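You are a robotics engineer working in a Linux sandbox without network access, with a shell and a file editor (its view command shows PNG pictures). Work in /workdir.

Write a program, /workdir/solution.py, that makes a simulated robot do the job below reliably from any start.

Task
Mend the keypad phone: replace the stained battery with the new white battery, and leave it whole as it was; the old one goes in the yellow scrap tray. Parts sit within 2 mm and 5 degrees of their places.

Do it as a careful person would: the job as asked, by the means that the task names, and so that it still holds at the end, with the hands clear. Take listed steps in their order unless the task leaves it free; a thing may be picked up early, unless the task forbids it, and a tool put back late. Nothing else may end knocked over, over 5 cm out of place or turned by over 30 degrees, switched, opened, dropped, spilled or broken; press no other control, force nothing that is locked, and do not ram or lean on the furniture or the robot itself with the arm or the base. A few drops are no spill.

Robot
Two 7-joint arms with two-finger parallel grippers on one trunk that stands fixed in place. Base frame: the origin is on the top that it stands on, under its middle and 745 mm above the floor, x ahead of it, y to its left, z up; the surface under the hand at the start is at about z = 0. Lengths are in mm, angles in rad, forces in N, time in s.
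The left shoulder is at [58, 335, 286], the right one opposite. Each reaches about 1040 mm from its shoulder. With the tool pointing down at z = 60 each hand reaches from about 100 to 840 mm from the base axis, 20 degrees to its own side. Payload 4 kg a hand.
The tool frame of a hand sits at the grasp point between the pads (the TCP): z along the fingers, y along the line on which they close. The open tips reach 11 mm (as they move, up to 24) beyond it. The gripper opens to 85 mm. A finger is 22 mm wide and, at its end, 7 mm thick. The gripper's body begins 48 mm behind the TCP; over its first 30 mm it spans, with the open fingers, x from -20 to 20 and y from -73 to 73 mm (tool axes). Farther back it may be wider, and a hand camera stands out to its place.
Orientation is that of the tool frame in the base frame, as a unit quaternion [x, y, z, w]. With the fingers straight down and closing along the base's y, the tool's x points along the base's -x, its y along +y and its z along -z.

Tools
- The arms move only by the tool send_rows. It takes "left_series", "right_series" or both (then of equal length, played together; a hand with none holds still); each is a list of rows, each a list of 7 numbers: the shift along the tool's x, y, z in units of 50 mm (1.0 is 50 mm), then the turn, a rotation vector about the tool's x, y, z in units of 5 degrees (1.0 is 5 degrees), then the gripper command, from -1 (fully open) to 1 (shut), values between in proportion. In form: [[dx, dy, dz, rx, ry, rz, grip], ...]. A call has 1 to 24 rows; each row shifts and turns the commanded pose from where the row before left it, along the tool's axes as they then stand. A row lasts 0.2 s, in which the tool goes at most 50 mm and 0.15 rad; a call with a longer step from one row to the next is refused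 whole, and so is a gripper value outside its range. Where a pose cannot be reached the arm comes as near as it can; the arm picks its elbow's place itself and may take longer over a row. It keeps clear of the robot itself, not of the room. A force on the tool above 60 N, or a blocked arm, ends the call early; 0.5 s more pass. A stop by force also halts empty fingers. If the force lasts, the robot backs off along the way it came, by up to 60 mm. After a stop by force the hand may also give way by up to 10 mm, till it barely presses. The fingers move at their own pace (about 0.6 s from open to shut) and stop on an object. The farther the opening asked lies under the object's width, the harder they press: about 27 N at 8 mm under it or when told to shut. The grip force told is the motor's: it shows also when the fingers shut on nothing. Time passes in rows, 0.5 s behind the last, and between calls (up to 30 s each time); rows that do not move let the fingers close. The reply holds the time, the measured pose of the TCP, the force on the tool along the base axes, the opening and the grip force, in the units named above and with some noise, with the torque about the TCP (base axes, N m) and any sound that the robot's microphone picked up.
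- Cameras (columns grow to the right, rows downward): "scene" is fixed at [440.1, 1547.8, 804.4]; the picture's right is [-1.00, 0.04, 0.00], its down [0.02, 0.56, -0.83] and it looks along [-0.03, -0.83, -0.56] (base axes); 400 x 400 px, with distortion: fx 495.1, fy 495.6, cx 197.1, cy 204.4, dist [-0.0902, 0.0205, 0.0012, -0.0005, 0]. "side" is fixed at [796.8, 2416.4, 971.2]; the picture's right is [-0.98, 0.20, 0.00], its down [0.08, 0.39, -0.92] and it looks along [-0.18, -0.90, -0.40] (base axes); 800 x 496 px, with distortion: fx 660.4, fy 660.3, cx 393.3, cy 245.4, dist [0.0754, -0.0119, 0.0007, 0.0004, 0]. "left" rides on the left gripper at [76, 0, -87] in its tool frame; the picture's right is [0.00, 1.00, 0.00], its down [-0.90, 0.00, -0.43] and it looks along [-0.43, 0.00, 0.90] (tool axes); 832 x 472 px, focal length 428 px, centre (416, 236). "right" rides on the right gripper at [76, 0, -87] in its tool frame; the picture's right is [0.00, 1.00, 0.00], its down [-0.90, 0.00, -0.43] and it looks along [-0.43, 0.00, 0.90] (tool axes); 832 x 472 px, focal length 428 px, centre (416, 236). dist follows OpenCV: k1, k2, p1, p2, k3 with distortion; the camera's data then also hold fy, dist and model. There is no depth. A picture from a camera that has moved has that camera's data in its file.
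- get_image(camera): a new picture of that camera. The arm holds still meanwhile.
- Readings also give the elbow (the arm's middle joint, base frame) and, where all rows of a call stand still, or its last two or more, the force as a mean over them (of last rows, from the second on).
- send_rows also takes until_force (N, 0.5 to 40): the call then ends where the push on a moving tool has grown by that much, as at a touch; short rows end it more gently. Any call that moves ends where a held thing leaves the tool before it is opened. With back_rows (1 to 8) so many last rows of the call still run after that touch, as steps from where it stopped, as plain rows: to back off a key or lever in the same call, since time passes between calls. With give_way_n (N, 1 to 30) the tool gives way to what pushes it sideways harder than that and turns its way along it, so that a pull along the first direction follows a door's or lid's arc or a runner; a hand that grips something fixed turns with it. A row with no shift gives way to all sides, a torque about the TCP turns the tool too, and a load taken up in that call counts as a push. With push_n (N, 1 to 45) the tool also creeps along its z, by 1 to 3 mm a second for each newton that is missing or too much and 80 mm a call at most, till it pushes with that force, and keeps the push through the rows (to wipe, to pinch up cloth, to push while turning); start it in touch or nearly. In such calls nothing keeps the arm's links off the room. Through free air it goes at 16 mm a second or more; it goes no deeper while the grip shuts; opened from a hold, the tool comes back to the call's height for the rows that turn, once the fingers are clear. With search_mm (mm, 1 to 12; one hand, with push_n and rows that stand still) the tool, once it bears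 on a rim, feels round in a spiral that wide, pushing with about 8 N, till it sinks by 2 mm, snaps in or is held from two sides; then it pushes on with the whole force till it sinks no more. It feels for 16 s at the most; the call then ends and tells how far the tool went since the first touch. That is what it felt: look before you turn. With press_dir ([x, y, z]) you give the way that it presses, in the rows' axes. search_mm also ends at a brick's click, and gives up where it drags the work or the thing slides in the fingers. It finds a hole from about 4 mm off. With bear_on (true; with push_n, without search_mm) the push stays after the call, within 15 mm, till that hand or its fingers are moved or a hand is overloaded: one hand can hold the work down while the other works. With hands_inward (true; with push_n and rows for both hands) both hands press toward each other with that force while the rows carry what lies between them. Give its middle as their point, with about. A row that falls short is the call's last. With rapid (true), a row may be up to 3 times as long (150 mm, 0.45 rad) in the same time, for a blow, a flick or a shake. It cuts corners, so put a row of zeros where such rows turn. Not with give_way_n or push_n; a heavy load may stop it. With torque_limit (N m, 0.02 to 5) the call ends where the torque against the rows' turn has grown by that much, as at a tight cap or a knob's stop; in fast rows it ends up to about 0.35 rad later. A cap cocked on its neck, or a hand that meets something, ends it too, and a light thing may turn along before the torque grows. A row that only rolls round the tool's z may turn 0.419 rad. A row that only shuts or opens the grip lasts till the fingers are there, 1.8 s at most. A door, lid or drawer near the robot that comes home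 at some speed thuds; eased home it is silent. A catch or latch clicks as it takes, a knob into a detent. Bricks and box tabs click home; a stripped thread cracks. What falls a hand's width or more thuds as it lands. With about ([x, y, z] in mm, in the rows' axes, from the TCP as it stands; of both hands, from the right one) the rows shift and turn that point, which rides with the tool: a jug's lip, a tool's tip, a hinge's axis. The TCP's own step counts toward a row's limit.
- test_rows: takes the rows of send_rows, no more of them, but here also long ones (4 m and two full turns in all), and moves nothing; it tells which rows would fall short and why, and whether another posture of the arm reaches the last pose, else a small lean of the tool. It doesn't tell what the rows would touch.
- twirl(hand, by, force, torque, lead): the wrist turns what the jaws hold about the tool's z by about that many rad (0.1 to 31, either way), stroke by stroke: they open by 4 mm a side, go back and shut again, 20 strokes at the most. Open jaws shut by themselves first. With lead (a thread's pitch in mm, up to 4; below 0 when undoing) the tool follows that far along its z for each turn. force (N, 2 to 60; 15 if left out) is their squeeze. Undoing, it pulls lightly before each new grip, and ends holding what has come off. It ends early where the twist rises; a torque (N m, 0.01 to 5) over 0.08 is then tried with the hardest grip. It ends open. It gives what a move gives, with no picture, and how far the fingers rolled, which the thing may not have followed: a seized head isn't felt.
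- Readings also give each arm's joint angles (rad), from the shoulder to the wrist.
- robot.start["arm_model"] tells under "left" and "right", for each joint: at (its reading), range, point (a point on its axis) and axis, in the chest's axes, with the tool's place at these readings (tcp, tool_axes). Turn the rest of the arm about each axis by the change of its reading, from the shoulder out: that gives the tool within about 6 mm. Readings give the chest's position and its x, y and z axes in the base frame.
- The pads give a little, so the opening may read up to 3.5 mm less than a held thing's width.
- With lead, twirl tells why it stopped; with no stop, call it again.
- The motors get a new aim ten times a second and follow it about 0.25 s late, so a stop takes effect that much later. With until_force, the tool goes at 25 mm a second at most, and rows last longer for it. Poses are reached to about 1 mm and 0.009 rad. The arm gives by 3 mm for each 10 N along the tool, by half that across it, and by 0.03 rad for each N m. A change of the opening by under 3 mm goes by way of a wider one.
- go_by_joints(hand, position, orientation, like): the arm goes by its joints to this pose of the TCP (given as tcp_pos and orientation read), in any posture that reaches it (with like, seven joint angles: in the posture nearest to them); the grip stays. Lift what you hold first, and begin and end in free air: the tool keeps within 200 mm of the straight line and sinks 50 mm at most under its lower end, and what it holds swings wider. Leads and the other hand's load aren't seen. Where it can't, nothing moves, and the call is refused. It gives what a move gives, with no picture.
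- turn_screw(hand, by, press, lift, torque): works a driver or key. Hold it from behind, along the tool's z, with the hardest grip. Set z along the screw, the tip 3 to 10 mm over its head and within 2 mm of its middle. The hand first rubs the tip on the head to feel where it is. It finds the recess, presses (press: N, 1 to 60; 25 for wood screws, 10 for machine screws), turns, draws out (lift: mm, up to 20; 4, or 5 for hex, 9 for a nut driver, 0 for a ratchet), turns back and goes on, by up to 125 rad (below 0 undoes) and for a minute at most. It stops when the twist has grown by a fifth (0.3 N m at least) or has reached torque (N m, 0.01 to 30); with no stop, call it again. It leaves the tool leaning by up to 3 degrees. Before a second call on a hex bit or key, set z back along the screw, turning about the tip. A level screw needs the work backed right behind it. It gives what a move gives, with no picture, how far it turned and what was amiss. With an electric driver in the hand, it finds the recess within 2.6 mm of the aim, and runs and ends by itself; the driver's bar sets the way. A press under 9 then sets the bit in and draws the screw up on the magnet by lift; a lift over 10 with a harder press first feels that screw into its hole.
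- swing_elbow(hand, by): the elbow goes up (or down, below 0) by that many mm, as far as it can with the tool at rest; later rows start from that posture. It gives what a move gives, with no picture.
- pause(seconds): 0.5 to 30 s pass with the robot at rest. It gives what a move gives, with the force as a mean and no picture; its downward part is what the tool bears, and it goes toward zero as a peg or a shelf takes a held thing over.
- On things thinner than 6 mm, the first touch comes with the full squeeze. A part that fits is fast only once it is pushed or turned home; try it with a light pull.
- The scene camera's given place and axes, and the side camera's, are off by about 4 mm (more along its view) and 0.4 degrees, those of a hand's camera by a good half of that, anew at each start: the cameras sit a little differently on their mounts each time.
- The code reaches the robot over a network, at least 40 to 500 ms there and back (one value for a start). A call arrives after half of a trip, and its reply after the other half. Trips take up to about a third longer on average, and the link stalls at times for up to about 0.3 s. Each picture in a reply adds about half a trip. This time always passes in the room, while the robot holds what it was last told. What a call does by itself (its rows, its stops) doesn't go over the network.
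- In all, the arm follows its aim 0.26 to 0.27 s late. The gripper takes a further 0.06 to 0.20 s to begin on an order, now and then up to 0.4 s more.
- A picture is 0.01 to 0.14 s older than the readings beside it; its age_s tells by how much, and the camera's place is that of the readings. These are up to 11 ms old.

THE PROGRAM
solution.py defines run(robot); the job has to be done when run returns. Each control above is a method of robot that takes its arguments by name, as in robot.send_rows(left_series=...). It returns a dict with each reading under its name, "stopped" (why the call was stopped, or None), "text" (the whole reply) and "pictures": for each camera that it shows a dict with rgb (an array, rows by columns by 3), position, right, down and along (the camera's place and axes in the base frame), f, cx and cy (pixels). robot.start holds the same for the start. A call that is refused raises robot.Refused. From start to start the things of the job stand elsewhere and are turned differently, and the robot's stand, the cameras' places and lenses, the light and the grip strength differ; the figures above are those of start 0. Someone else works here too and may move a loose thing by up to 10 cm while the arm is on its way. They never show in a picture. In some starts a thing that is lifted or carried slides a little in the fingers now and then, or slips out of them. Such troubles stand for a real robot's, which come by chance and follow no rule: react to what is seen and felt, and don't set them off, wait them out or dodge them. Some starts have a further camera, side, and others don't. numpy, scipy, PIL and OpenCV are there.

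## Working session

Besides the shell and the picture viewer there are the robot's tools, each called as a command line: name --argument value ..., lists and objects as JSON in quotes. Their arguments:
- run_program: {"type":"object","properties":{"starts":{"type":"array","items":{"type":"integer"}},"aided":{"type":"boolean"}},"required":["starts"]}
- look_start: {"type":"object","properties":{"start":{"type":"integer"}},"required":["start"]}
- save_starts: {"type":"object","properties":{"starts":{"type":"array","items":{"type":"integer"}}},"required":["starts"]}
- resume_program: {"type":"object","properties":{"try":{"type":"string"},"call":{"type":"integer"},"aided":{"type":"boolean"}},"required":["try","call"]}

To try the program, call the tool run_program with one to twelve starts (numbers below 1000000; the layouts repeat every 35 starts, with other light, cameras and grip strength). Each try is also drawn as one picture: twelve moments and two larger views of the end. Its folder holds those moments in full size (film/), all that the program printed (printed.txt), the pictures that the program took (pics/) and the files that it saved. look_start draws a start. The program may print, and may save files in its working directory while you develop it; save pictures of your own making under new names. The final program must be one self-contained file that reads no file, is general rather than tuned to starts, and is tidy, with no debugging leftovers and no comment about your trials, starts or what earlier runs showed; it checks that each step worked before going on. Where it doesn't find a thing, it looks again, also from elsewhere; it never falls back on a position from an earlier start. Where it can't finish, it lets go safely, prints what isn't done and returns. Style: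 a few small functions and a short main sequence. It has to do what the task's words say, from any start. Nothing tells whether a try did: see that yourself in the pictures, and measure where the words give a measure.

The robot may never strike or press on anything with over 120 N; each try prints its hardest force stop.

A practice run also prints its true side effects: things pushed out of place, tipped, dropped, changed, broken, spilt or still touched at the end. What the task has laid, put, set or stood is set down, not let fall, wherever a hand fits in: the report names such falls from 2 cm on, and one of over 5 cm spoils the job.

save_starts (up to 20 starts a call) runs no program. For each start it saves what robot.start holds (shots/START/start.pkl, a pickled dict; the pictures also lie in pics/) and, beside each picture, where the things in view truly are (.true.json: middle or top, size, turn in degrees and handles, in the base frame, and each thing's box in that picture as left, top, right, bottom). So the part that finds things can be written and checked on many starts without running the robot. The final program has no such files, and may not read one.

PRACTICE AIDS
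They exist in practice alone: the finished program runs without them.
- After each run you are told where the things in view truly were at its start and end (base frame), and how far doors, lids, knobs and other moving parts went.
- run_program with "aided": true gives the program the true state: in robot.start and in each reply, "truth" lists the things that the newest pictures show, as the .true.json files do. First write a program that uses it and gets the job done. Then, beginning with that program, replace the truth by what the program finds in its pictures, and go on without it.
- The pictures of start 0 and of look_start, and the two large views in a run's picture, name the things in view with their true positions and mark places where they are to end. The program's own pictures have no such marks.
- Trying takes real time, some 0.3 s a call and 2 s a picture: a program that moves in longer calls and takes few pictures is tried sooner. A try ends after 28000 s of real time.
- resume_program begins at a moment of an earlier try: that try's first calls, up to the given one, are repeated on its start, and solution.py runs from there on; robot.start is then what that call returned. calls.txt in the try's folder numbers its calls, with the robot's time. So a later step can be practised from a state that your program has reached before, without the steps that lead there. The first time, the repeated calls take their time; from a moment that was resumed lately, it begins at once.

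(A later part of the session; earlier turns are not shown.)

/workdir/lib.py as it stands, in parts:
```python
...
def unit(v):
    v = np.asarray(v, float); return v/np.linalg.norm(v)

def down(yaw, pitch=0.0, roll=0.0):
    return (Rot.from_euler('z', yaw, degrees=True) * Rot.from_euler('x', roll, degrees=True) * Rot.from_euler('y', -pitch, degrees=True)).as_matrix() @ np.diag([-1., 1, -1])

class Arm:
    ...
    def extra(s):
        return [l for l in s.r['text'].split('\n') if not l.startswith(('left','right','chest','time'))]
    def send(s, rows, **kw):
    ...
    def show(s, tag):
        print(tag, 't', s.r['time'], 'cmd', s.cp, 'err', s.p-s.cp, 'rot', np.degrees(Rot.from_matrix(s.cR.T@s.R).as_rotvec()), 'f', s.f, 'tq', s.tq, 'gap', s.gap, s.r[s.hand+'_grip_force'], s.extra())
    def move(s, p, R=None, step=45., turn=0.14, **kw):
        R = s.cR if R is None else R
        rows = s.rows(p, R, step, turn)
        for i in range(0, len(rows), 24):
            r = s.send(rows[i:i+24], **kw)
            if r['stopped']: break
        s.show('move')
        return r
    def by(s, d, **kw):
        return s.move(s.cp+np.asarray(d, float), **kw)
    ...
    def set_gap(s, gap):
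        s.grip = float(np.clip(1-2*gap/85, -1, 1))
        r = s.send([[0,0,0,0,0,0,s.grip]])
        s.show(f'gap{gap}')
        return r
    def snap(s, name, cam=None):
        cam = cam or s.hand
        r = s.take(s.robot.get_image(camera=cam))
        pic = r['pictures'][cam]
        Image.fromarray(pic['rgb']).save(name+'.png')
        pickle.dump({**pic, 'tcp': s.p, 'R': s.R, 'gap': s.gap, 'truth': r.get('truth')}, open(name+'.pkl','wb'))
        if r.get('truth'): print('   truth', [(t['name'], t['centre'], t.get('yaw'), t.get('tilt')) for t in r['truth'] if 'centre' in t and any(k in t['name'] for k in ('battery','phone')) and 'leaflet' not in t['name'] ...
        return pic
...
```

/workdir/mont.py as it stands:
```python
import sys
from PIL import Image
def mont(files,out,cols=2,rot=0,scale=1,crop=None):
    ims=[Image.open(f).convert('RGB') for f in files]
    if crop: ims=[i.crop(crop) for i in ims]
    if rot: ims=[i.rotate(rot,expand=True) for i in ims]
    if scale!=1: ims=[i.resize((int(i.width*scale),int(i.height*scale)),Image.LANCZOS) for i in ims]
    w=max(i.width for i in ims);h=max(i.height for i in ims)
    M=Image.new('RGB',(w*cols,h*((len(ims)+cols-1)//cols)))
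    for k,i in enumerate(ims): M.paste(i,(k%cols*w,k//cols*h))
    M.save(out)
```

View /workdir/v1.png

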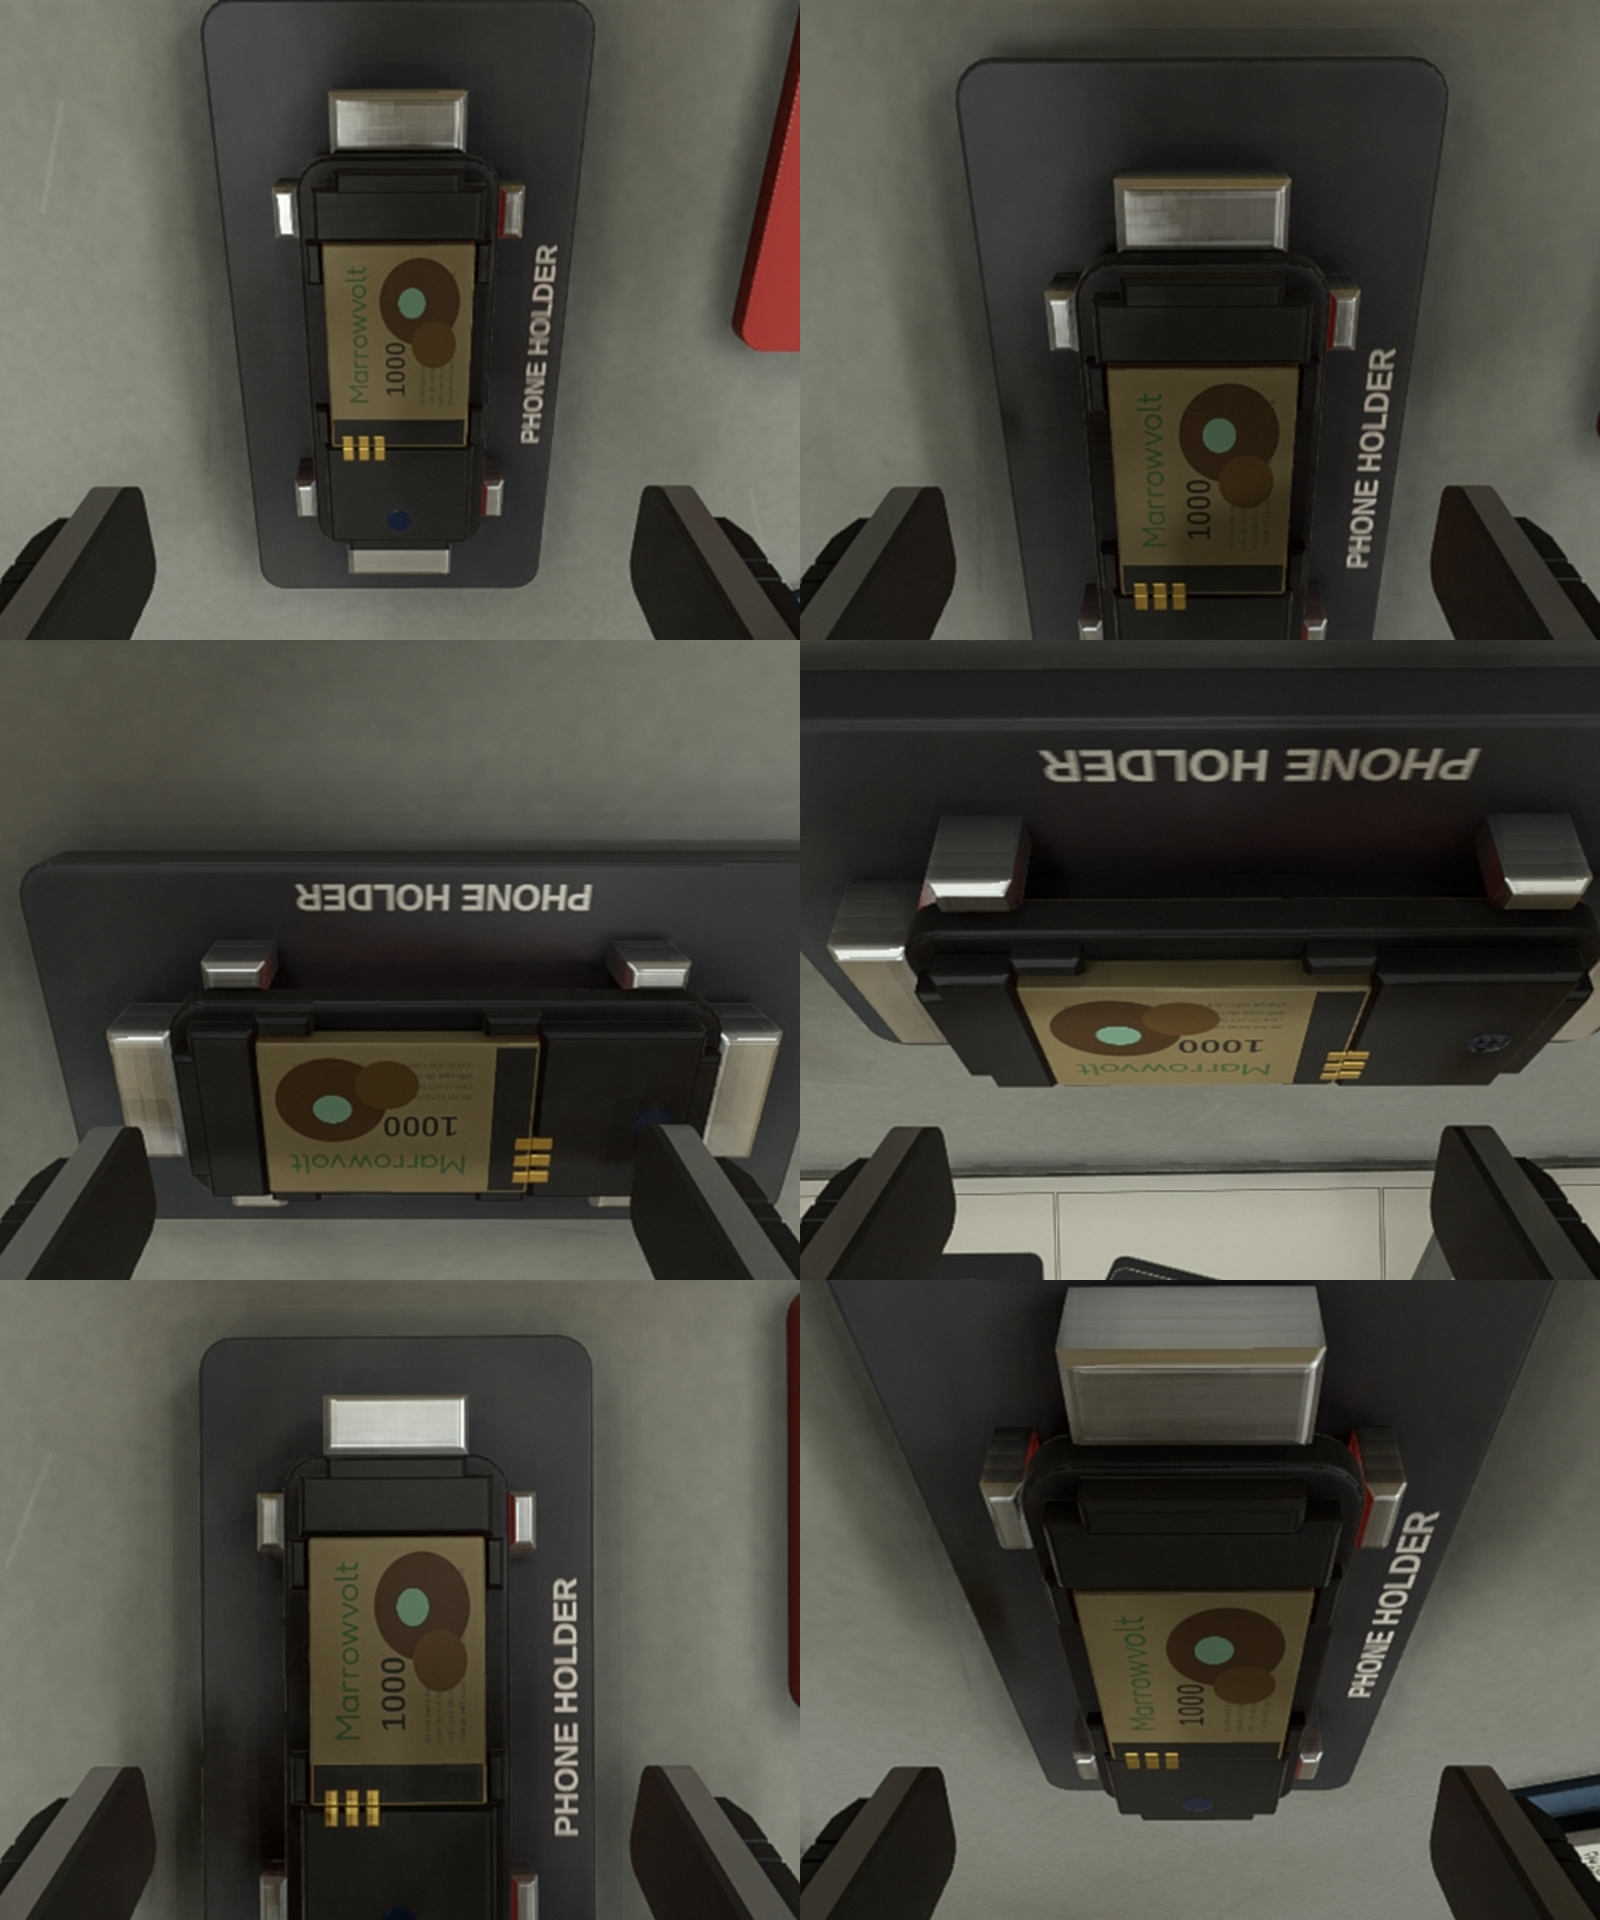

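View /workdir/v2.png

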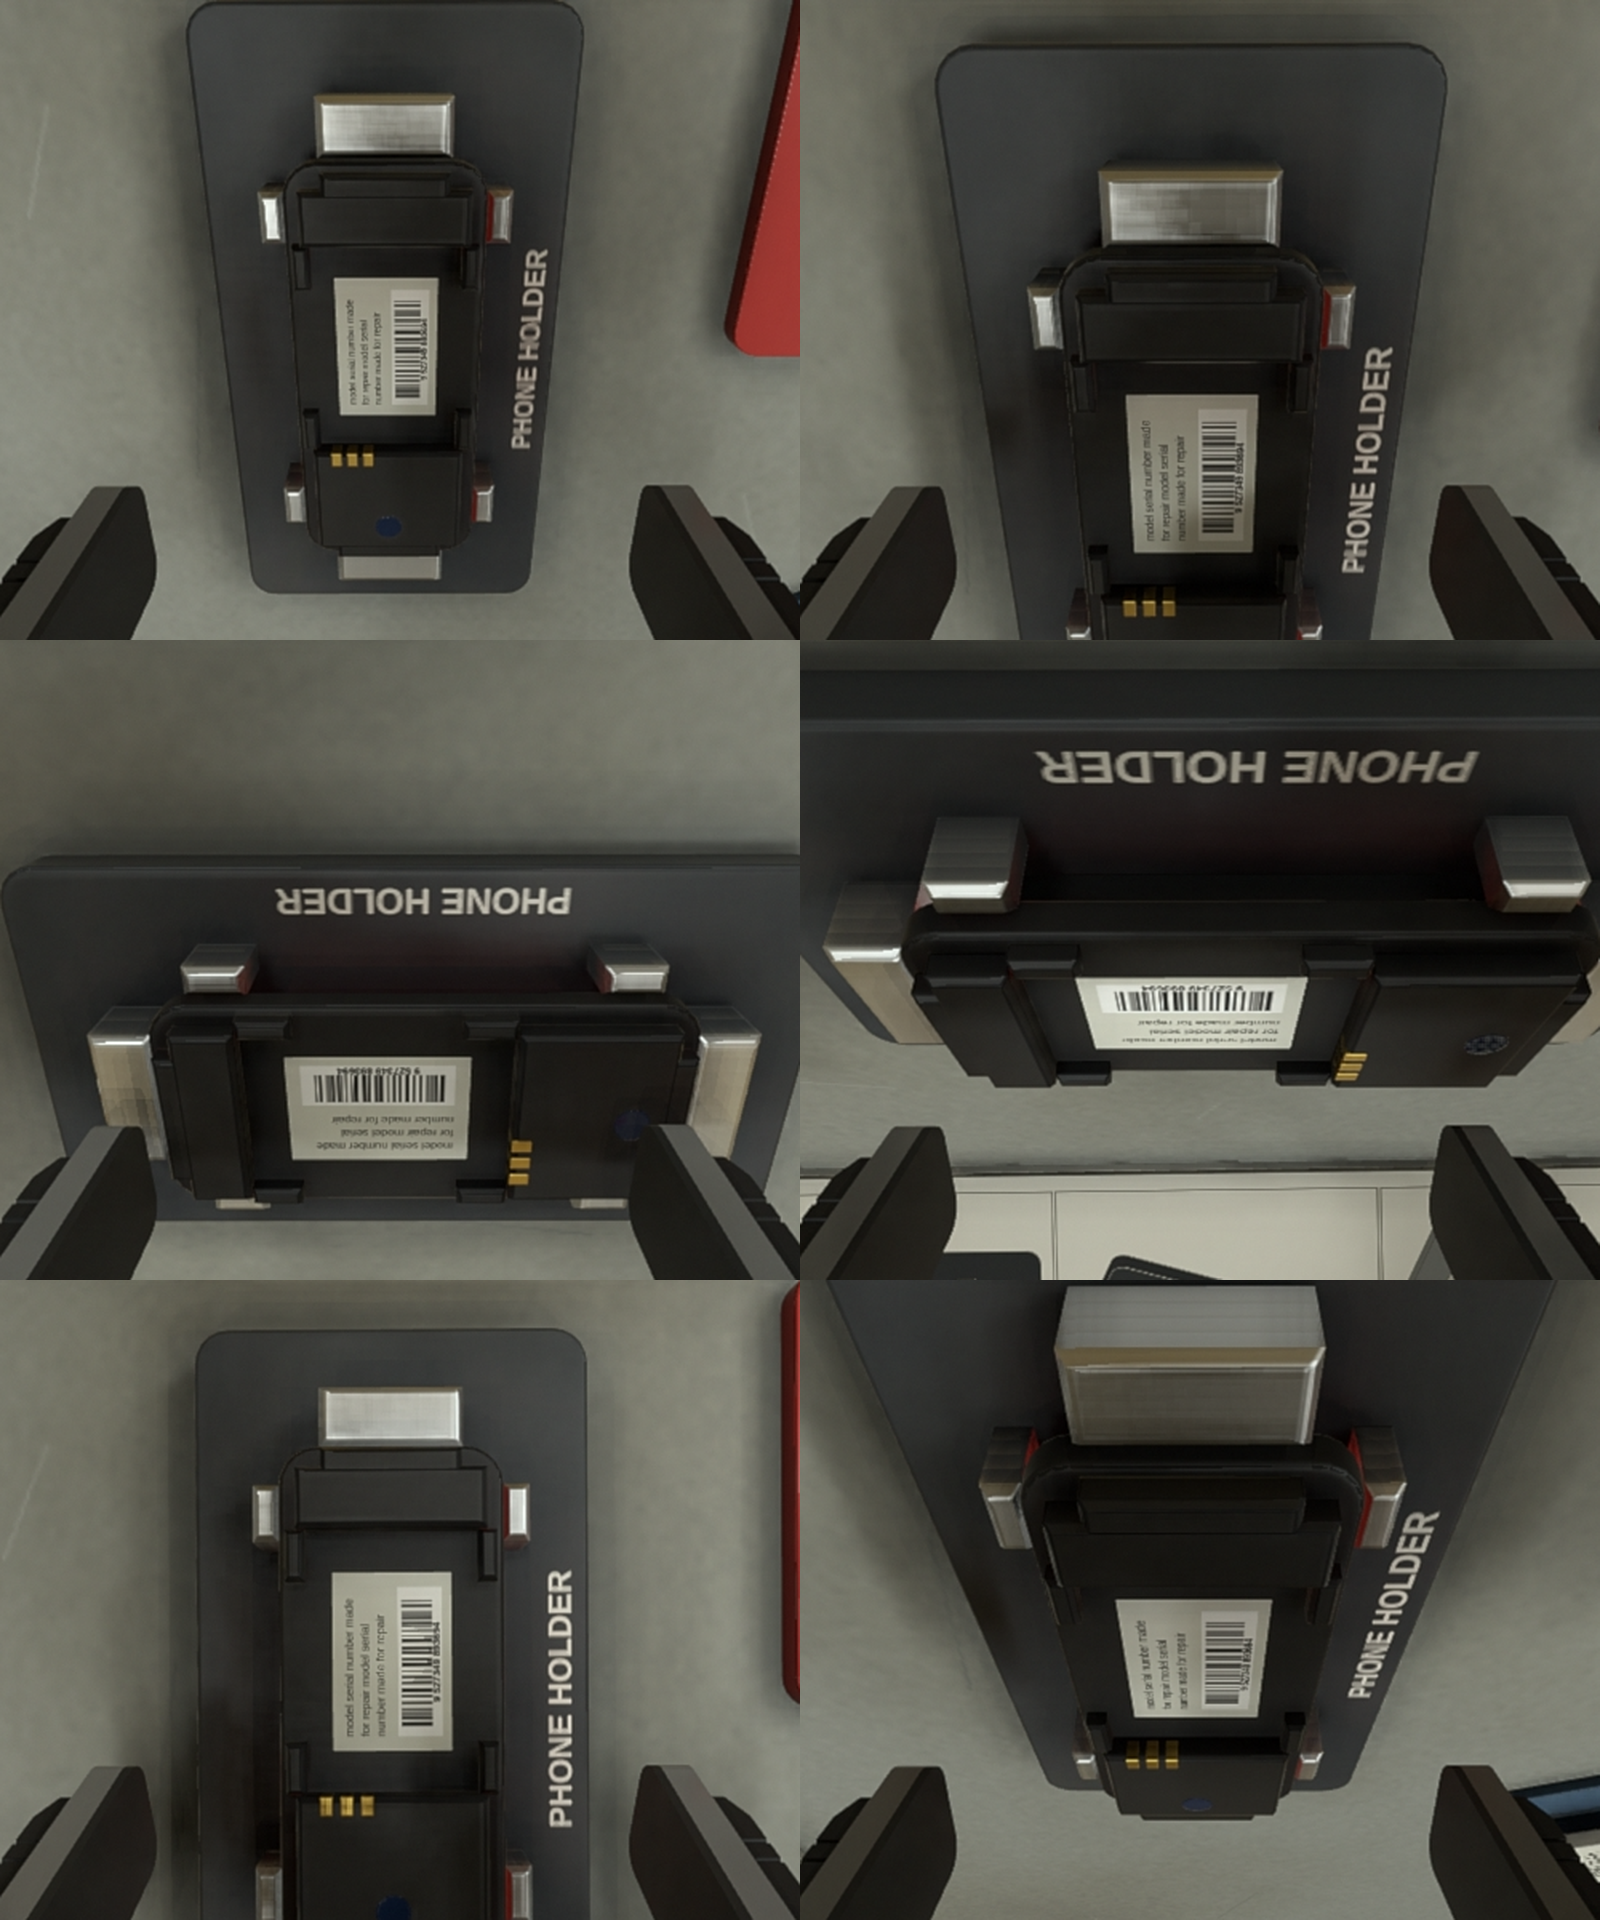

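View /workdir/v3.png

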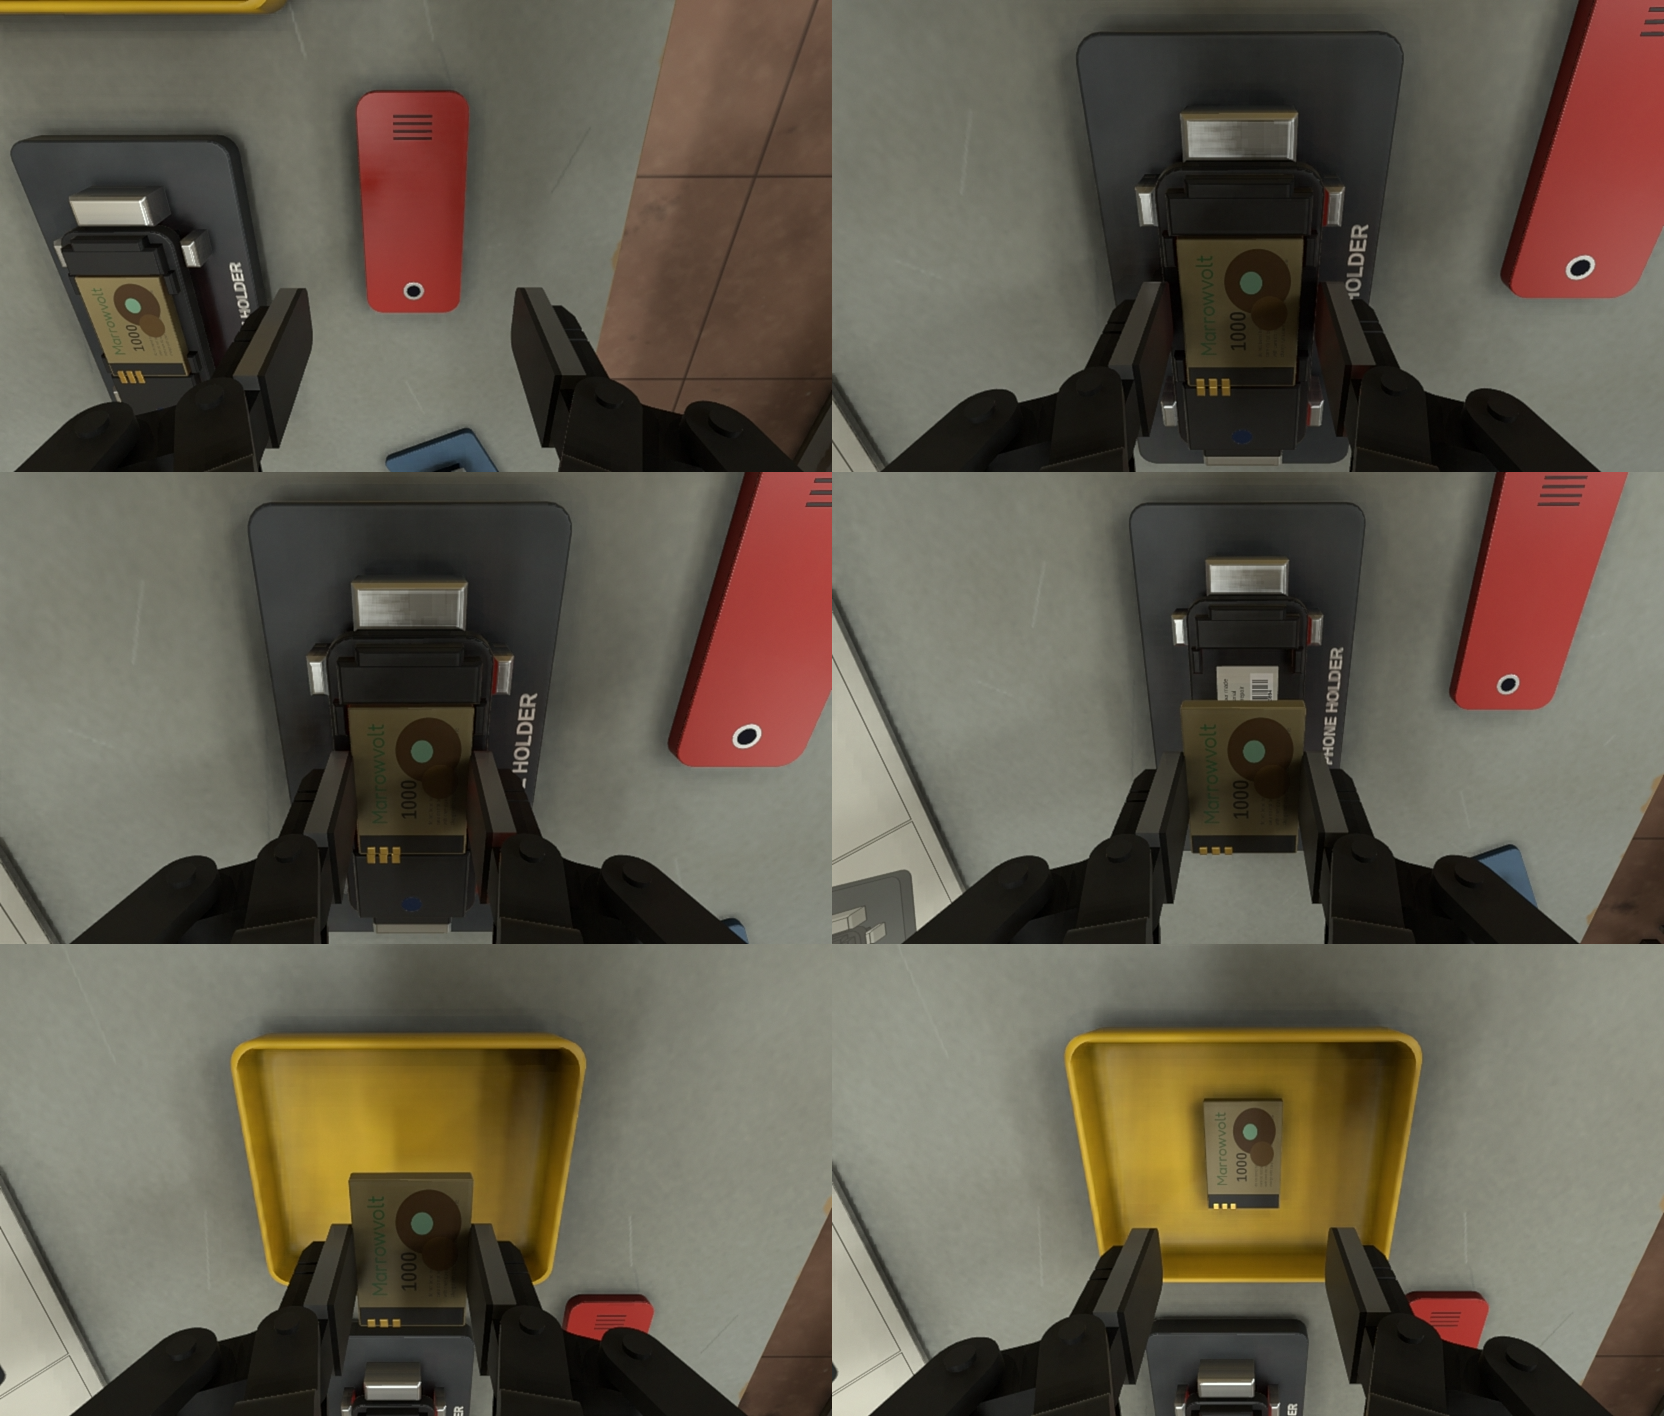

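```bash
cd /workdir; cat > e5.py <<'E'
def run(robot):
    a = Arm(robot, 'left')
    R = down(45)
    C = np.array([463,520,0.]); U = unit([1,1,0]); V = unit([-1,1,0]); Z = np.array([0,0,1.])
    P = lambda u,v,z: C+u*U+v*V+z*Z
    L = lambda: np.array([(a.p-C)@U, (a.p-C)@V, a.p[2]])
    a.cp, a.cR = P(0,0,100), R
    a.move([460,722,100], down(72))
    a.set_gap(50)
    a.move([460,722,50], down(72))
    a.move([460,722,37.5], down(72), step=3); print(a.p); a.snap('w0')
    a.set_gap(0); a.snap('w1')
    a.by([0,0,50], step=10)
    a.move(P(-9,0,90), R, step=20); a.snap('w2')
    for du,dv in [(0,0),(1,0),(2,0),(3,0),(-1,0),(-2,0),(-3,0),(0,1),(0,2),(0,-1),(0,-2)]:
        a.move(P(-9+du,dv,64), step=10); l0=L()
        a.move(P(-9+du,dv,50), step=1, until_force=5)
        print('RES', du,dv, l0, L(), a.f@U, a.f@V, a.f[2], a.extra()[1:])
    a.move(P(-9,0,64), step=10)
    a.move(P(-9,0,50), step=1, until_force=5); print(L())
    a.send([[0,0,0,0,0,0,1]]*6, push_n=15); a.show('push'); print(L())
    a.cp[2] = a.p[2]
    a.set_gap(44)
    a.move(P(-9,0,100)); a.snap('w3')
    # cover
    a.set_gap(60)
    a.move([344,569,100]); a.move([344,569,35]); a.move([344,569,23], step=3); a.snap('c0')
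    a.set_gap(0); a.snap('c1')
    a.by([0,0,70], step=15)
    a.move(P(0,0,80), step=20); a.snap('c2')
    for du,dv in [(3,0),(2,0),(1,0),(-3,0),(-2,0),(-1,0),(0,2),(0,-2),(0,1),(0,-1),(0,0)]:
        a.move(P(du,dv,64), step=3); l0=L()
        a.move(P(du,dv,50), step=1, until_force=5)
        print('RES', du,dv, l0, L(), a.f@U, a.f@V, a.f[2], a.extra()[1:])
    a.send([[0,0,0,0,0,0,1]]*6, push_n=15); a.show('push'); print(L())
    a.cp[2] = a.p[2]
    a.set_gap(60)
    a.move(P(0,0,100)); a.snap('c3')
E
cat lib.py e5.py > solution.py
```

```text
(no output)
```

resume_program --try "007_start0" --call 67 --aided true

```text
start 0: the program ran to its end; ended at 224 s after 74 calls; force stops 1, the hardest at 60 N; side effects: none; picture: runs/008_start0/film.png
truly, at the start (base frame, mm): white battery middle [460.0, 722.0, 16.0], turned -108.0 degrees; keypad phone middle [463.0, 520.0, 30.0], turned -135.0 degrees; red battery cover middle [463.0, 520.0, 35.0], turned -135.0 degrees; yellow scrap tray top [325.0, 396.0, 4.0], turned -135.0 degrees; iron phone holder middle [463.0, 520.0, 15.0], turned -135.0 degrees; battery rest middle [460.0, 722.0, 7.0], turned -108.0 degrees; scrap tray middle [325.0, 396.0, 14.0], turned -135.0 degrees; battery leaflet middle [657.0, 329.0, 133.0], turned -132.0 degrees
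truly, at the end (base frame, mm): white battery middle [456.0, 514.0, 34.0], turned -135.0 degrees; keypad phone middle [463.0, 520.0, 30.0], turned -135.0 degrees; red battery cover middle [344.0, 625.0, 4.0], turned -143.0 degrees; stained battery middle [326.0, 396.0, 7.0], turned -135.0 degrees; yellow scrap tray top [325.0, 396.0, 4.0], turned -135.0 degrees; iron phone holder middle [463.0, 520.0, 15.0], turned -135.0 degrees; scrap tray middle [325.0, 396.0, 14.0], turned -135.0 degrees; battery rest middle [460.0, 722.0, 7.0], turned -108.0 degrees; battery leaflet middle [657.0, 329.0, 133.0], turned -132.0 degrees; small yellow plug middle [771.0, 769.0, 4.0], turned -135.0 degrees; yellow lead middle [700.0, 877.0, 2.0]; purple phone middle [880.0, 668.0, 40.0], turned -135.0 degrees
; the commanded pose now lies on the row's line, as far along as the tool got"]
move t 211.9 cmd [463.71 519.29  64.  ] err [ 6.29 -5.69  0.3 ] rot [1.08 0.08 0.44] f [-0.4  1.2 -0.5] tq [0.02 0.01 0.05] gap 0.0 19.3 ['stops so far: 1, the hardest at 60 N']
move t 214.1 cmd [463.71 519.29  60.6 ] err [ 7.19 -6.09  0.  ] rot [1.08 0.08 0.44] f [0.  0.2 0.2] tq [-0.01  0.01  0.01] gap 0.0 19.0 ['stops so far: 1, the hardest at 60 N', "stopped in row 7 (left hand): the force on the tool changed by as much as was asked; the commanded pose now lies on the row's line, as far along as the tool got"]
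RES 0 -1 [ 0.42 -9.48 64.3 ] [  0.78 -10.39  60.6 ] 0.1414213562373095 0.1414213562373095 0.2 ["stopped in row 7 (left hand): the force on the tool changed by as much as was asked; the commanded pose now lies on the row's line, as far along as the tool got"]
move t 215.4 cmd [463. 520.  64.] err [ 7.7 -6.7  0.4] rot [1.19 0.12 0.44] f [ 0.9 -0.2 -0.2] tq [-0.01  0.   -0.01] gap 0.0 19.0 ['stops so far: 1, the hardest at 60 N']
move t 217.8 cmd [463.  520.   60.3] err [ 6.6 -5.5  0. ] rot [1.19 0.12 0.44] f [ 0.3 -0.1 -0.4] tq [-0.01  0.    0.  ] gap 0.0 19.1 ['stops so far: 1, the hardest at 60 N', "stopped in row 7 (left hand): the force on the tool changed by as much as was asked; the commanded pose now lies on the row's line, as far along as the tool got"]
RES 0 0 [  0.71 -10.18  64.4 ] [ 0.78 -8.56 60.3 ] 0.14142135623730948 -0.28284271247461895 -0.4 ["stopped in row 7 (left hand): the force on the tool changed by as much as was asked; the commanded pose now lies on the row's line, as far along as the tool got"]
push t 219.8 cmd [463.  520.   60.3] err [ 6.7 -5.5 -0.1] rot [1.08 0.08 0.33] f [-2.6 -1.6 15.1] tq [ 0.01  0.09 -0.02] gap 0.0 18.9 ['stops so far: 1, the hardest at 60 N']
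[ 0.85 -8.63 60.2 ]
gap60 t 222.0 cmd [463.  520.   60.2] err [ 6.7 -5.7 -0.3] rot [1.08 0.08 0.44] f [-0.6 -1.  -0.2] tq [0.01 0.   0.  ] gap 59.9 0.0 ['stops so far: 1, the hardest at 60 N']
move t 223.0 cmd [463. 520. 100.] err [ 2.9 -3.3 -5.8] rot [ 1.13 -0.03  0.44] f [-0.6  0.   0.2] tq [ 0.03 -0.07 -0.01] gap 59.9 0.0 ['stops so far: 1, the hardest at 60 N']
   truth [('white battery', [456.0, 514.0, 34.0], -135.0, 0), ('keypad phone', [463.0, 520.0, 30.0], -135.0, 0), ('red battery cover', [344.0, 625.0, 4.0], -143.0, 0), ('iron phone holder', [463.0, 520.0, 15.0], -135.0, 0), ('battery rest', [460.0, 722.0, 7.0], -108.0, 0), ('purple phone', [880.0, 668.0, 40.0], -135.0, 0)]
```

```bash
cd /workdir; d=$(ls -d runs/* | tail -1); grep  'RES\|heard\|push\|^\[' $d/printed.txt | cut -c1-200 ; python3 -c "
from mont import *
d='$d/'
mont([d+f'{c}.png' for c in ['w1','w2','w3','c1','c2','c3']],'v3.png',2,0)
"
```

```text
[460.5 721.8  37.4]
RES 0 0 [-10.75  -1.13  62.9 ] [-9.76 -0.14 55.3 ] -0.07071067811865475 0.07071067811865475 0.6 []
RES 1 0 [-8.2  -0.14 64.1 ] [-9.4  -0.21 55.2 ] -0.8485281374238569 -0.14142135623730945 0.5 []
RES 2 0 [-7.5  -0.71 62.9 ] [-7.92 -0.   60.4 ] -0.8485281374238569 -6.5035359056653816e-18 1.1 []
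RES 3 0 [-6.65 -0.14 63.3 ] [-5.94 -0.28 60.6 ] -0.14142135623730948 -0.282842712474619 1.8 []
RES -1 0 [-9.76 -0.   63.9 ] [-9.83 -0.21 55.2 ] 1.6263455967290592 0.4949747468305832 0.7 []
RES -2 0 [-12.3   -1.27  64.9 ] [-12.23  -0.07  60.8 ] -0.9899494936611664 -1.3007071811330763e-17 0.8 []
RES -3 0 [-13.15   0.57  64.  ] [-11.88  -0.28  60.7 ] 0.4949747468305832 0.4949747468305832 0.3 []
RES 0 1 [-9.19 -0.14 64.2 ] [-9.33  0.28 55.2 ] 0.42426406871192845 0.282842712474619 0.2 []
RES 0 2 [-9.55  1.2  64.3 ] [-9.62  1.13 59.1 ] -0.6363961030678927 0.4949747468305833 0.7 []
RES 0 -1 [-8.27 -2.05 64.5 ] [-10.04  -1.7   59.2 ] -0.565685424949238 0.1414213562373095 0.8 []
RES 0 -2 [-10.82  -1.91  63.5 ] [-9.26 -2.19 59.3 ] 0.282842712474619 0.14142135623730948 1.0 []
[-9.62 -0.14 55.2 ]
push t 161.4 cmd [456.64 513.64  55.2 ] err [ 0.06 -0.34 -0.2 ] rot [ 0.19 -0.17 -0.03] f [-2.6 -2.4 15.2] tq [-0.1   0.09  0.  ] gap 34.0 27.1 []
[-9.19 -0.28 55.  ]
RES 3 0 [ 2.26 -8.91 65.9 ] [ 3.89 -9.69 60.4 ] -0.14142135623730945 0.7071067811865475 0.8 ["stopped in row 10 (left hand): the force on the tool changed by as much as was asked; the commanded pose n
RES 2 0 [ 2.69 -9.05 64.1 ] [ 1.84 -9.62 60.5 ] -0.35355339059327373 0.35355339059327373 1.0 ["stopped in row 7 (left hand): the force on the tool changed by as much as was asked; the commanded pose n
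RES 1 0 [ 1.13 -8.91 64.3 ] [ 0.92 -8.84 60.3 ] -0.7071067811865475 0.14142135623730945 1.0 ["stopped in row 8 (left hand): the force on the tool changed by as much as was asked; the commanded pose no
RES -3 0 [-2.12 -9.76 63.9 ] [-2.33 -9.4  60.5 ] 0.21213203435596426 -0.35355339059327373 0.5 ["stopped in row 9 (left hand): the force on the tool changed by as much as was asked; the commanded pose 
RES -2 0 [-1.91 -8.7  63.  ] [-1.63 -8.98 60.8 ] -0.6363961030678927 1.2020815280171306 -0.1 ["stopped in row 6 (left hand): the force on the tool changed by as much as was asked; the commanded pose n
RES -1 0 [ 0.28 -9.62 64.7 ] [-0.64 -9.83 60.6 ] -0.9192388155425117 1.2020815280171306 1.0 ["stopped in row 7 (left hand): the force on the tool changed by as much as was asked; the commanded pose no
RES 0 2 [ 0.49 -7.14 63.5 ] [ 1.13 -6.93 60.5 ] -0.07071067811865472 0.35355339059327373 0.2 ["stopped in row 7 (left hand): the force on the tool changed by as much as was asked; the commanded pose n
RES 0 -2 [  1.06 -10.54  64.3 ] [  1.06 -10.82  60.5 ] -0.07071067811865478 0.49497474683058323 1.0 ["stopped in row 8 (left hand): the force on the tool changed by as much as was asked; the commanded
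RES 0 1 [ 0.28 -8.2  64.1 ] [ 0.64 -8.27 60.5 ] -0.49497474683058323 0.07071067811865478 -0.1 ["stopped in row 7 (left hand): the force on the tool changed by as much as was asked; the commanded pose 
RES 0 -1 [ 0.42 -9.48 64.3 ] [  0.78 -10.39  60.6 ] 0.1414213562373095 0.1414213562373095 0.2 ["stopped in row 7 (left hand): the force on the tool changed by as much as was asked; the commanded pose 
RES 0 0 [  0.71 -10.18  64.4 ] [ 0.78 -8.56 60.3 ] 0.14142135623730948 -0.28284271247461895 -0.4 ["stopped in row 7 (left hand): the force on the tool changed by as much as was asked; the commanded po
push t 219.8 cmd [463.  520.   60.3] err [ 6.7 -5.5 -0.1] rot [1.08 0.08 0.33] f [-2.6 -1.6 15.1] tq [ 0.01  0.09 -0.02] gap 0.0 18.9 ['stops so far: 1, the hardest at 60 N']
[ 0.85 -8.63 60.2 ]
```

View /workdir/v3.png

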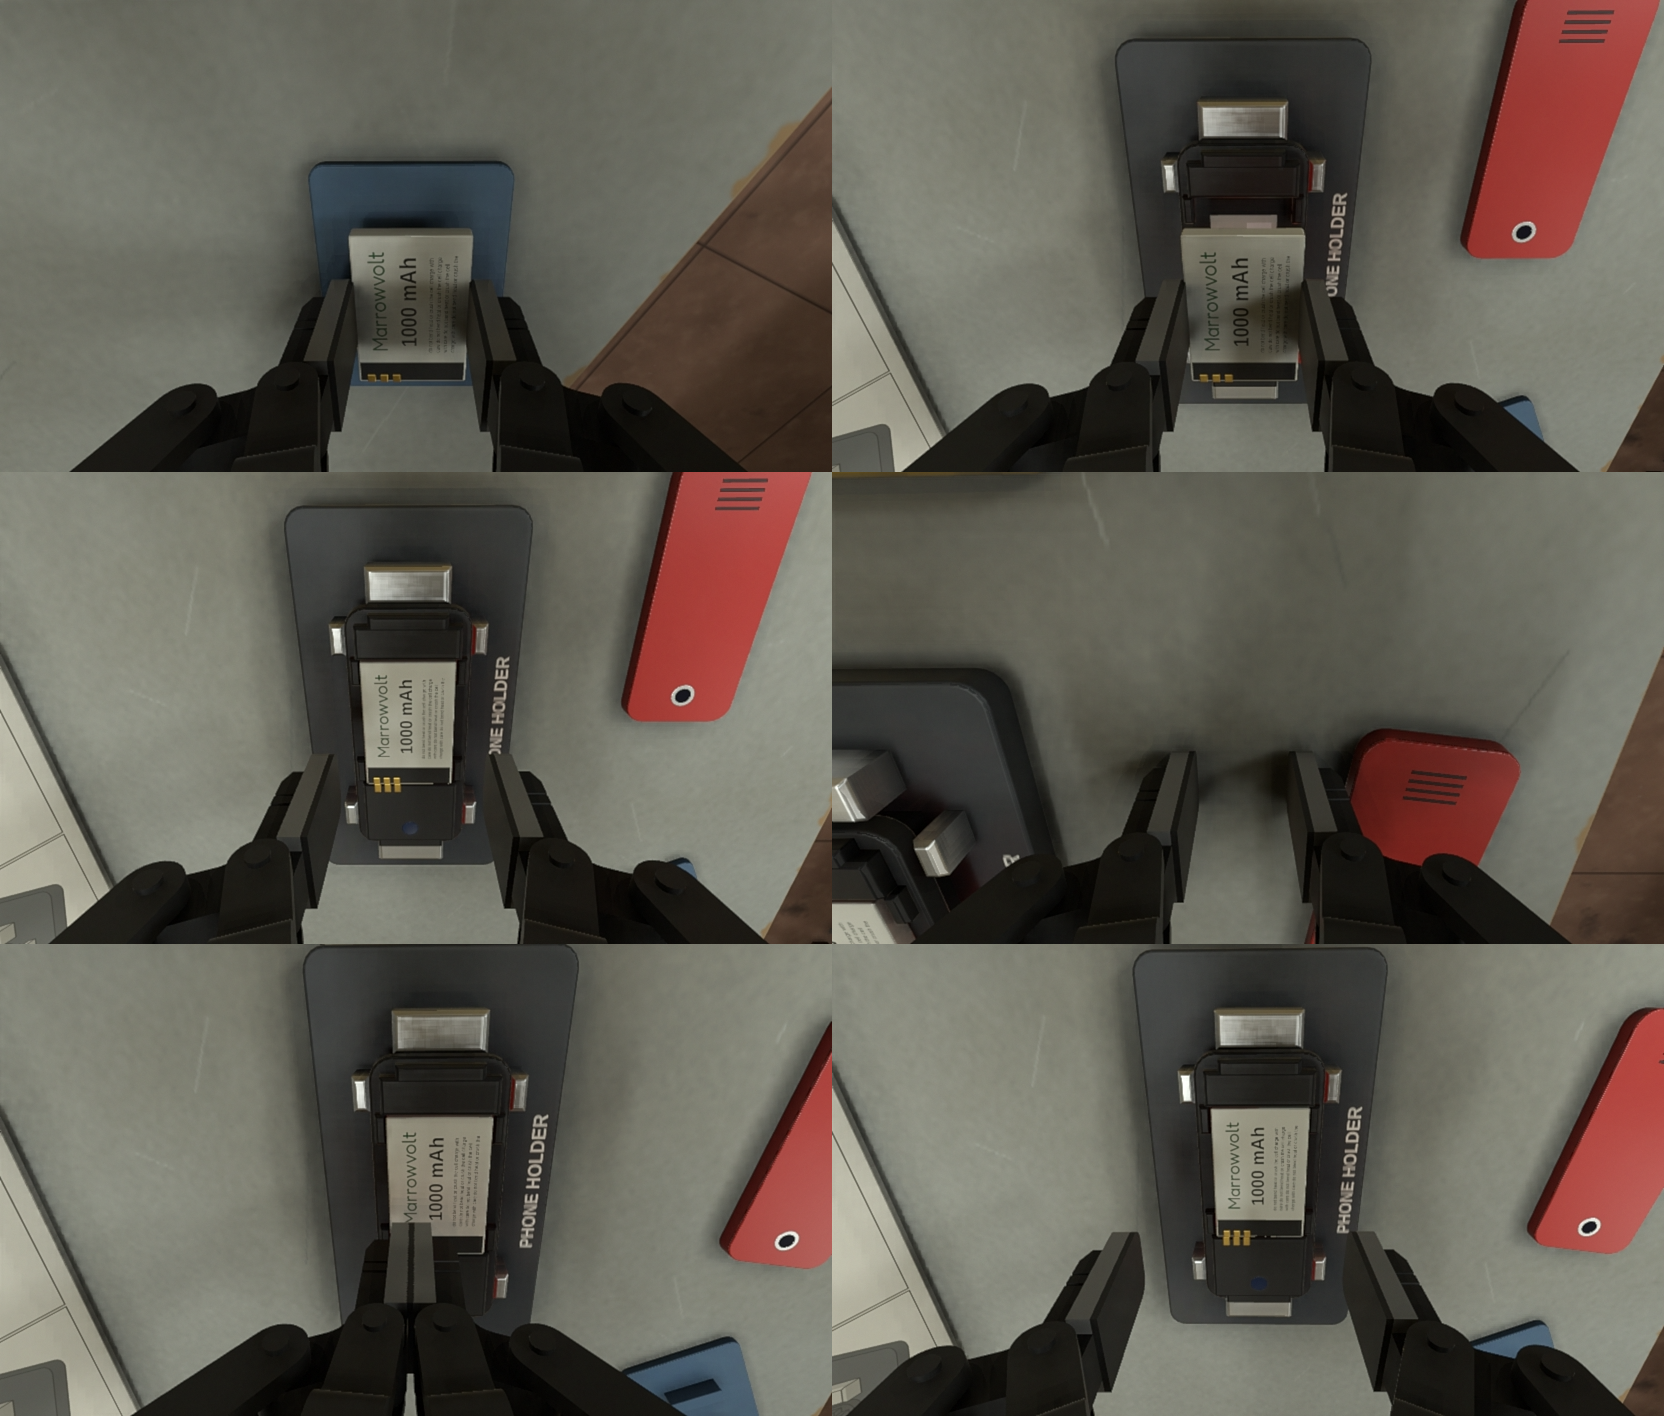

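```bash
cd /workdir; d=$(ls -d runs/* | tail -1); grep -n -A14 '^push' $d/printed.txt | head -17 | cut -c1-520; cat $d/calls.txt | sed -n '100,115p'
```

```text
48:push t 161.4 cmd [456.64 513.64  55.2 ] err [ 0.06 -0.34 -0.2 ] rot [ 0.19 -0.17 -0.03] f [-2.6 -2.4 15.2] tq [-0.1   0.09  0.  ] gap 34.0 27.1 []
49-[-9.19 -0.28 55.  ]
50-gap44 t 163.5 cmd [456.64 513.64  55.  ] err [-0.04 -0.34  0.2 ] rot [ 0.04 -0.11 -0.03] f [ 0.7 -0.3 -0.2] tq [ 0.02  0.   -0.03] gap 44.1 0.1 []
51-move t 164.6 cmd [456.64 513.64 100.  ] err [-1.64  0.16 -6.2 ] rot [ 0.19 -0.17 -0.03] f [0.3 0.4 0.2] tq [-0.04  0.02  0.01] gap 44.1 0.1 []
52-   truth [('white battery', [457.0, 513.0, 34.0], -135.0, 0), ('keypad phone', [463.0, 520.0, 30.0], -135.0, 0), ('red battery cover', [344.0, 570.0, 4.0], -135.0, 0), ('iron phone holder', [463.0, 520.0, 15.0], -135.0, 0), ('battery rest', [460.0, 722.0, 7.0], -108.0, 0)]
53-gap60 t 166.5 cmd [456.64 513.64 100.  ] err [-1.54  0.26 -6.4 ] rot [ 0.04 -0.11 -0.03] f [-0.3  0.1 -0.1] tq [-0.03  0.   -0.01] gap 60.2 0.0 []
54-move t 168.1 cmd [344. 569. 100.] err [-1.4  1.2 -2.3] rot [ 0.19 -0.17 -0.03] f [0.1 0.3 0.6] tq [-0.02 -0.02  0.04] gap 60.2 0.1 []
55-move t 169.2 cmd [344. 569.  35.] err [ 0.8  0.1 -5.6] rot [ 0.06  0.15 -0.03] f [ 0.3 -0.2  0.6] tq [0.02 0.04 0.  ] gap 60.2 0.1 []
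56-move t 170.9 cmd [344. 569.  23.] err [ 0.7  0.1 -3.7] rot [-0.21 -0.09  0.08] f [ 0.  -0.3  6.8] tq [ 0.06  0.18 -0.09] gap 60.8 1.3 []
57-   truth [('white battery', [457.0, 513.0, 34.0], -135.0, 0), ('keypad phone', [463.0, 520.0, 30.0], -135.0, 0), ('red battery cover', [330.0, 638.0, 4.0], -134.0, 0), ('iron phone holder', [463.0, 520.0, 15.0], -135.0, 0), ('battery rest', [460.0, 722.0, 7.0], -108.0, 0)]
58-gap0 t 172.8 cmd [344. 569.  23.] err [ 8.4 -6.   1.1] rot [1.08 0.08 0.8 ] f [ 0.7 -0.9  2.1] tq [-0.05  0.01 -0.02] gap 27.8 0.1 ['stops so far: 1, the hardest at 60 N', 'stopped in row 1 (left hand): the force on the tool passed its limit at 60 N (the readings are from after the stop); the commanded pose is now the measured one']
59-   truth [('white battery', [457.0, 513.0, 34.0], -135.0, 0), ('keypad phone', [463.0, 520.0, 30.0], -135.0, 0), ('red battery cover', [344.0, 625.0, 4.0], -143.0, 0), ('iron phone holder', [463.0, 520.0, 15.0], -135.0, 0), ('battery rest', [460.0, 722.0, 7.0], -108.0, 0)]
60-move t 175.3 cmd [344. 569.  93.] err [ 6.6 -5.1  0.4] rot [1.23 0.02 0.33] f [-0.4  0.6  1. ] tq [-0.01  0.    0.03] gap 0.0 18.7 ['stops so far: 1, the hardest at 60 N']
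61-move t 177.6 cmd [463. 520.  80.] err [ 6.2 -6.3  1. ] rot [1.04 0.18 0.44] f [ 0.2  0.3 -0.3] tq [ 0.   -0.04  0.  ] gap 0.0 18.7 ['stops so far: 1, the hardest at 60 N']
62-   truth [('white battery', [457.0, 513.0, 34.0], -135.0, 0), ('keypad phone', [463.0, 520.0, 30.0], -135.0, 0), ('red battery cover', [344.0, 625.0, 4.0], -143.0, 0), ('iron phone holder', [463.0, 520.0, 15.0], -135.0, 0), ('battery rest', [460.0, 722.0, 7.0], -108.0, 0), ('purple phone', [880.0, 668.0, 40.0], -135.0, 0)]
--
96:push t 219.8 cmd [463.  520.   60.3] err [ 6.7 -5.5 -0.1] rot [1.08 0.08 0.33] f [-2.6 -1.6 15.1] tq [ 0.01  0.09 -0.02] gap 0.0 18.9 ['stops so far: 1, the hardest at 60 N']
100 156.3 s send_rows
101 159.4 s send_rows
102 161.4 s send_rows
103 163.5 s send_rows
104 164.6 s send_rows
105 164.8 s get_image
106 166.5 s send_rows
107 168.1 s send_rows
108 169.2 s send_rows
109 170.9 s send_rows
110 171.2 s get_image
111 172.8 s send_rows
112 173.2 s get_image
113 175.3 s send_rows
114 177.6 s send_rows
115 177.8 s get_image
```

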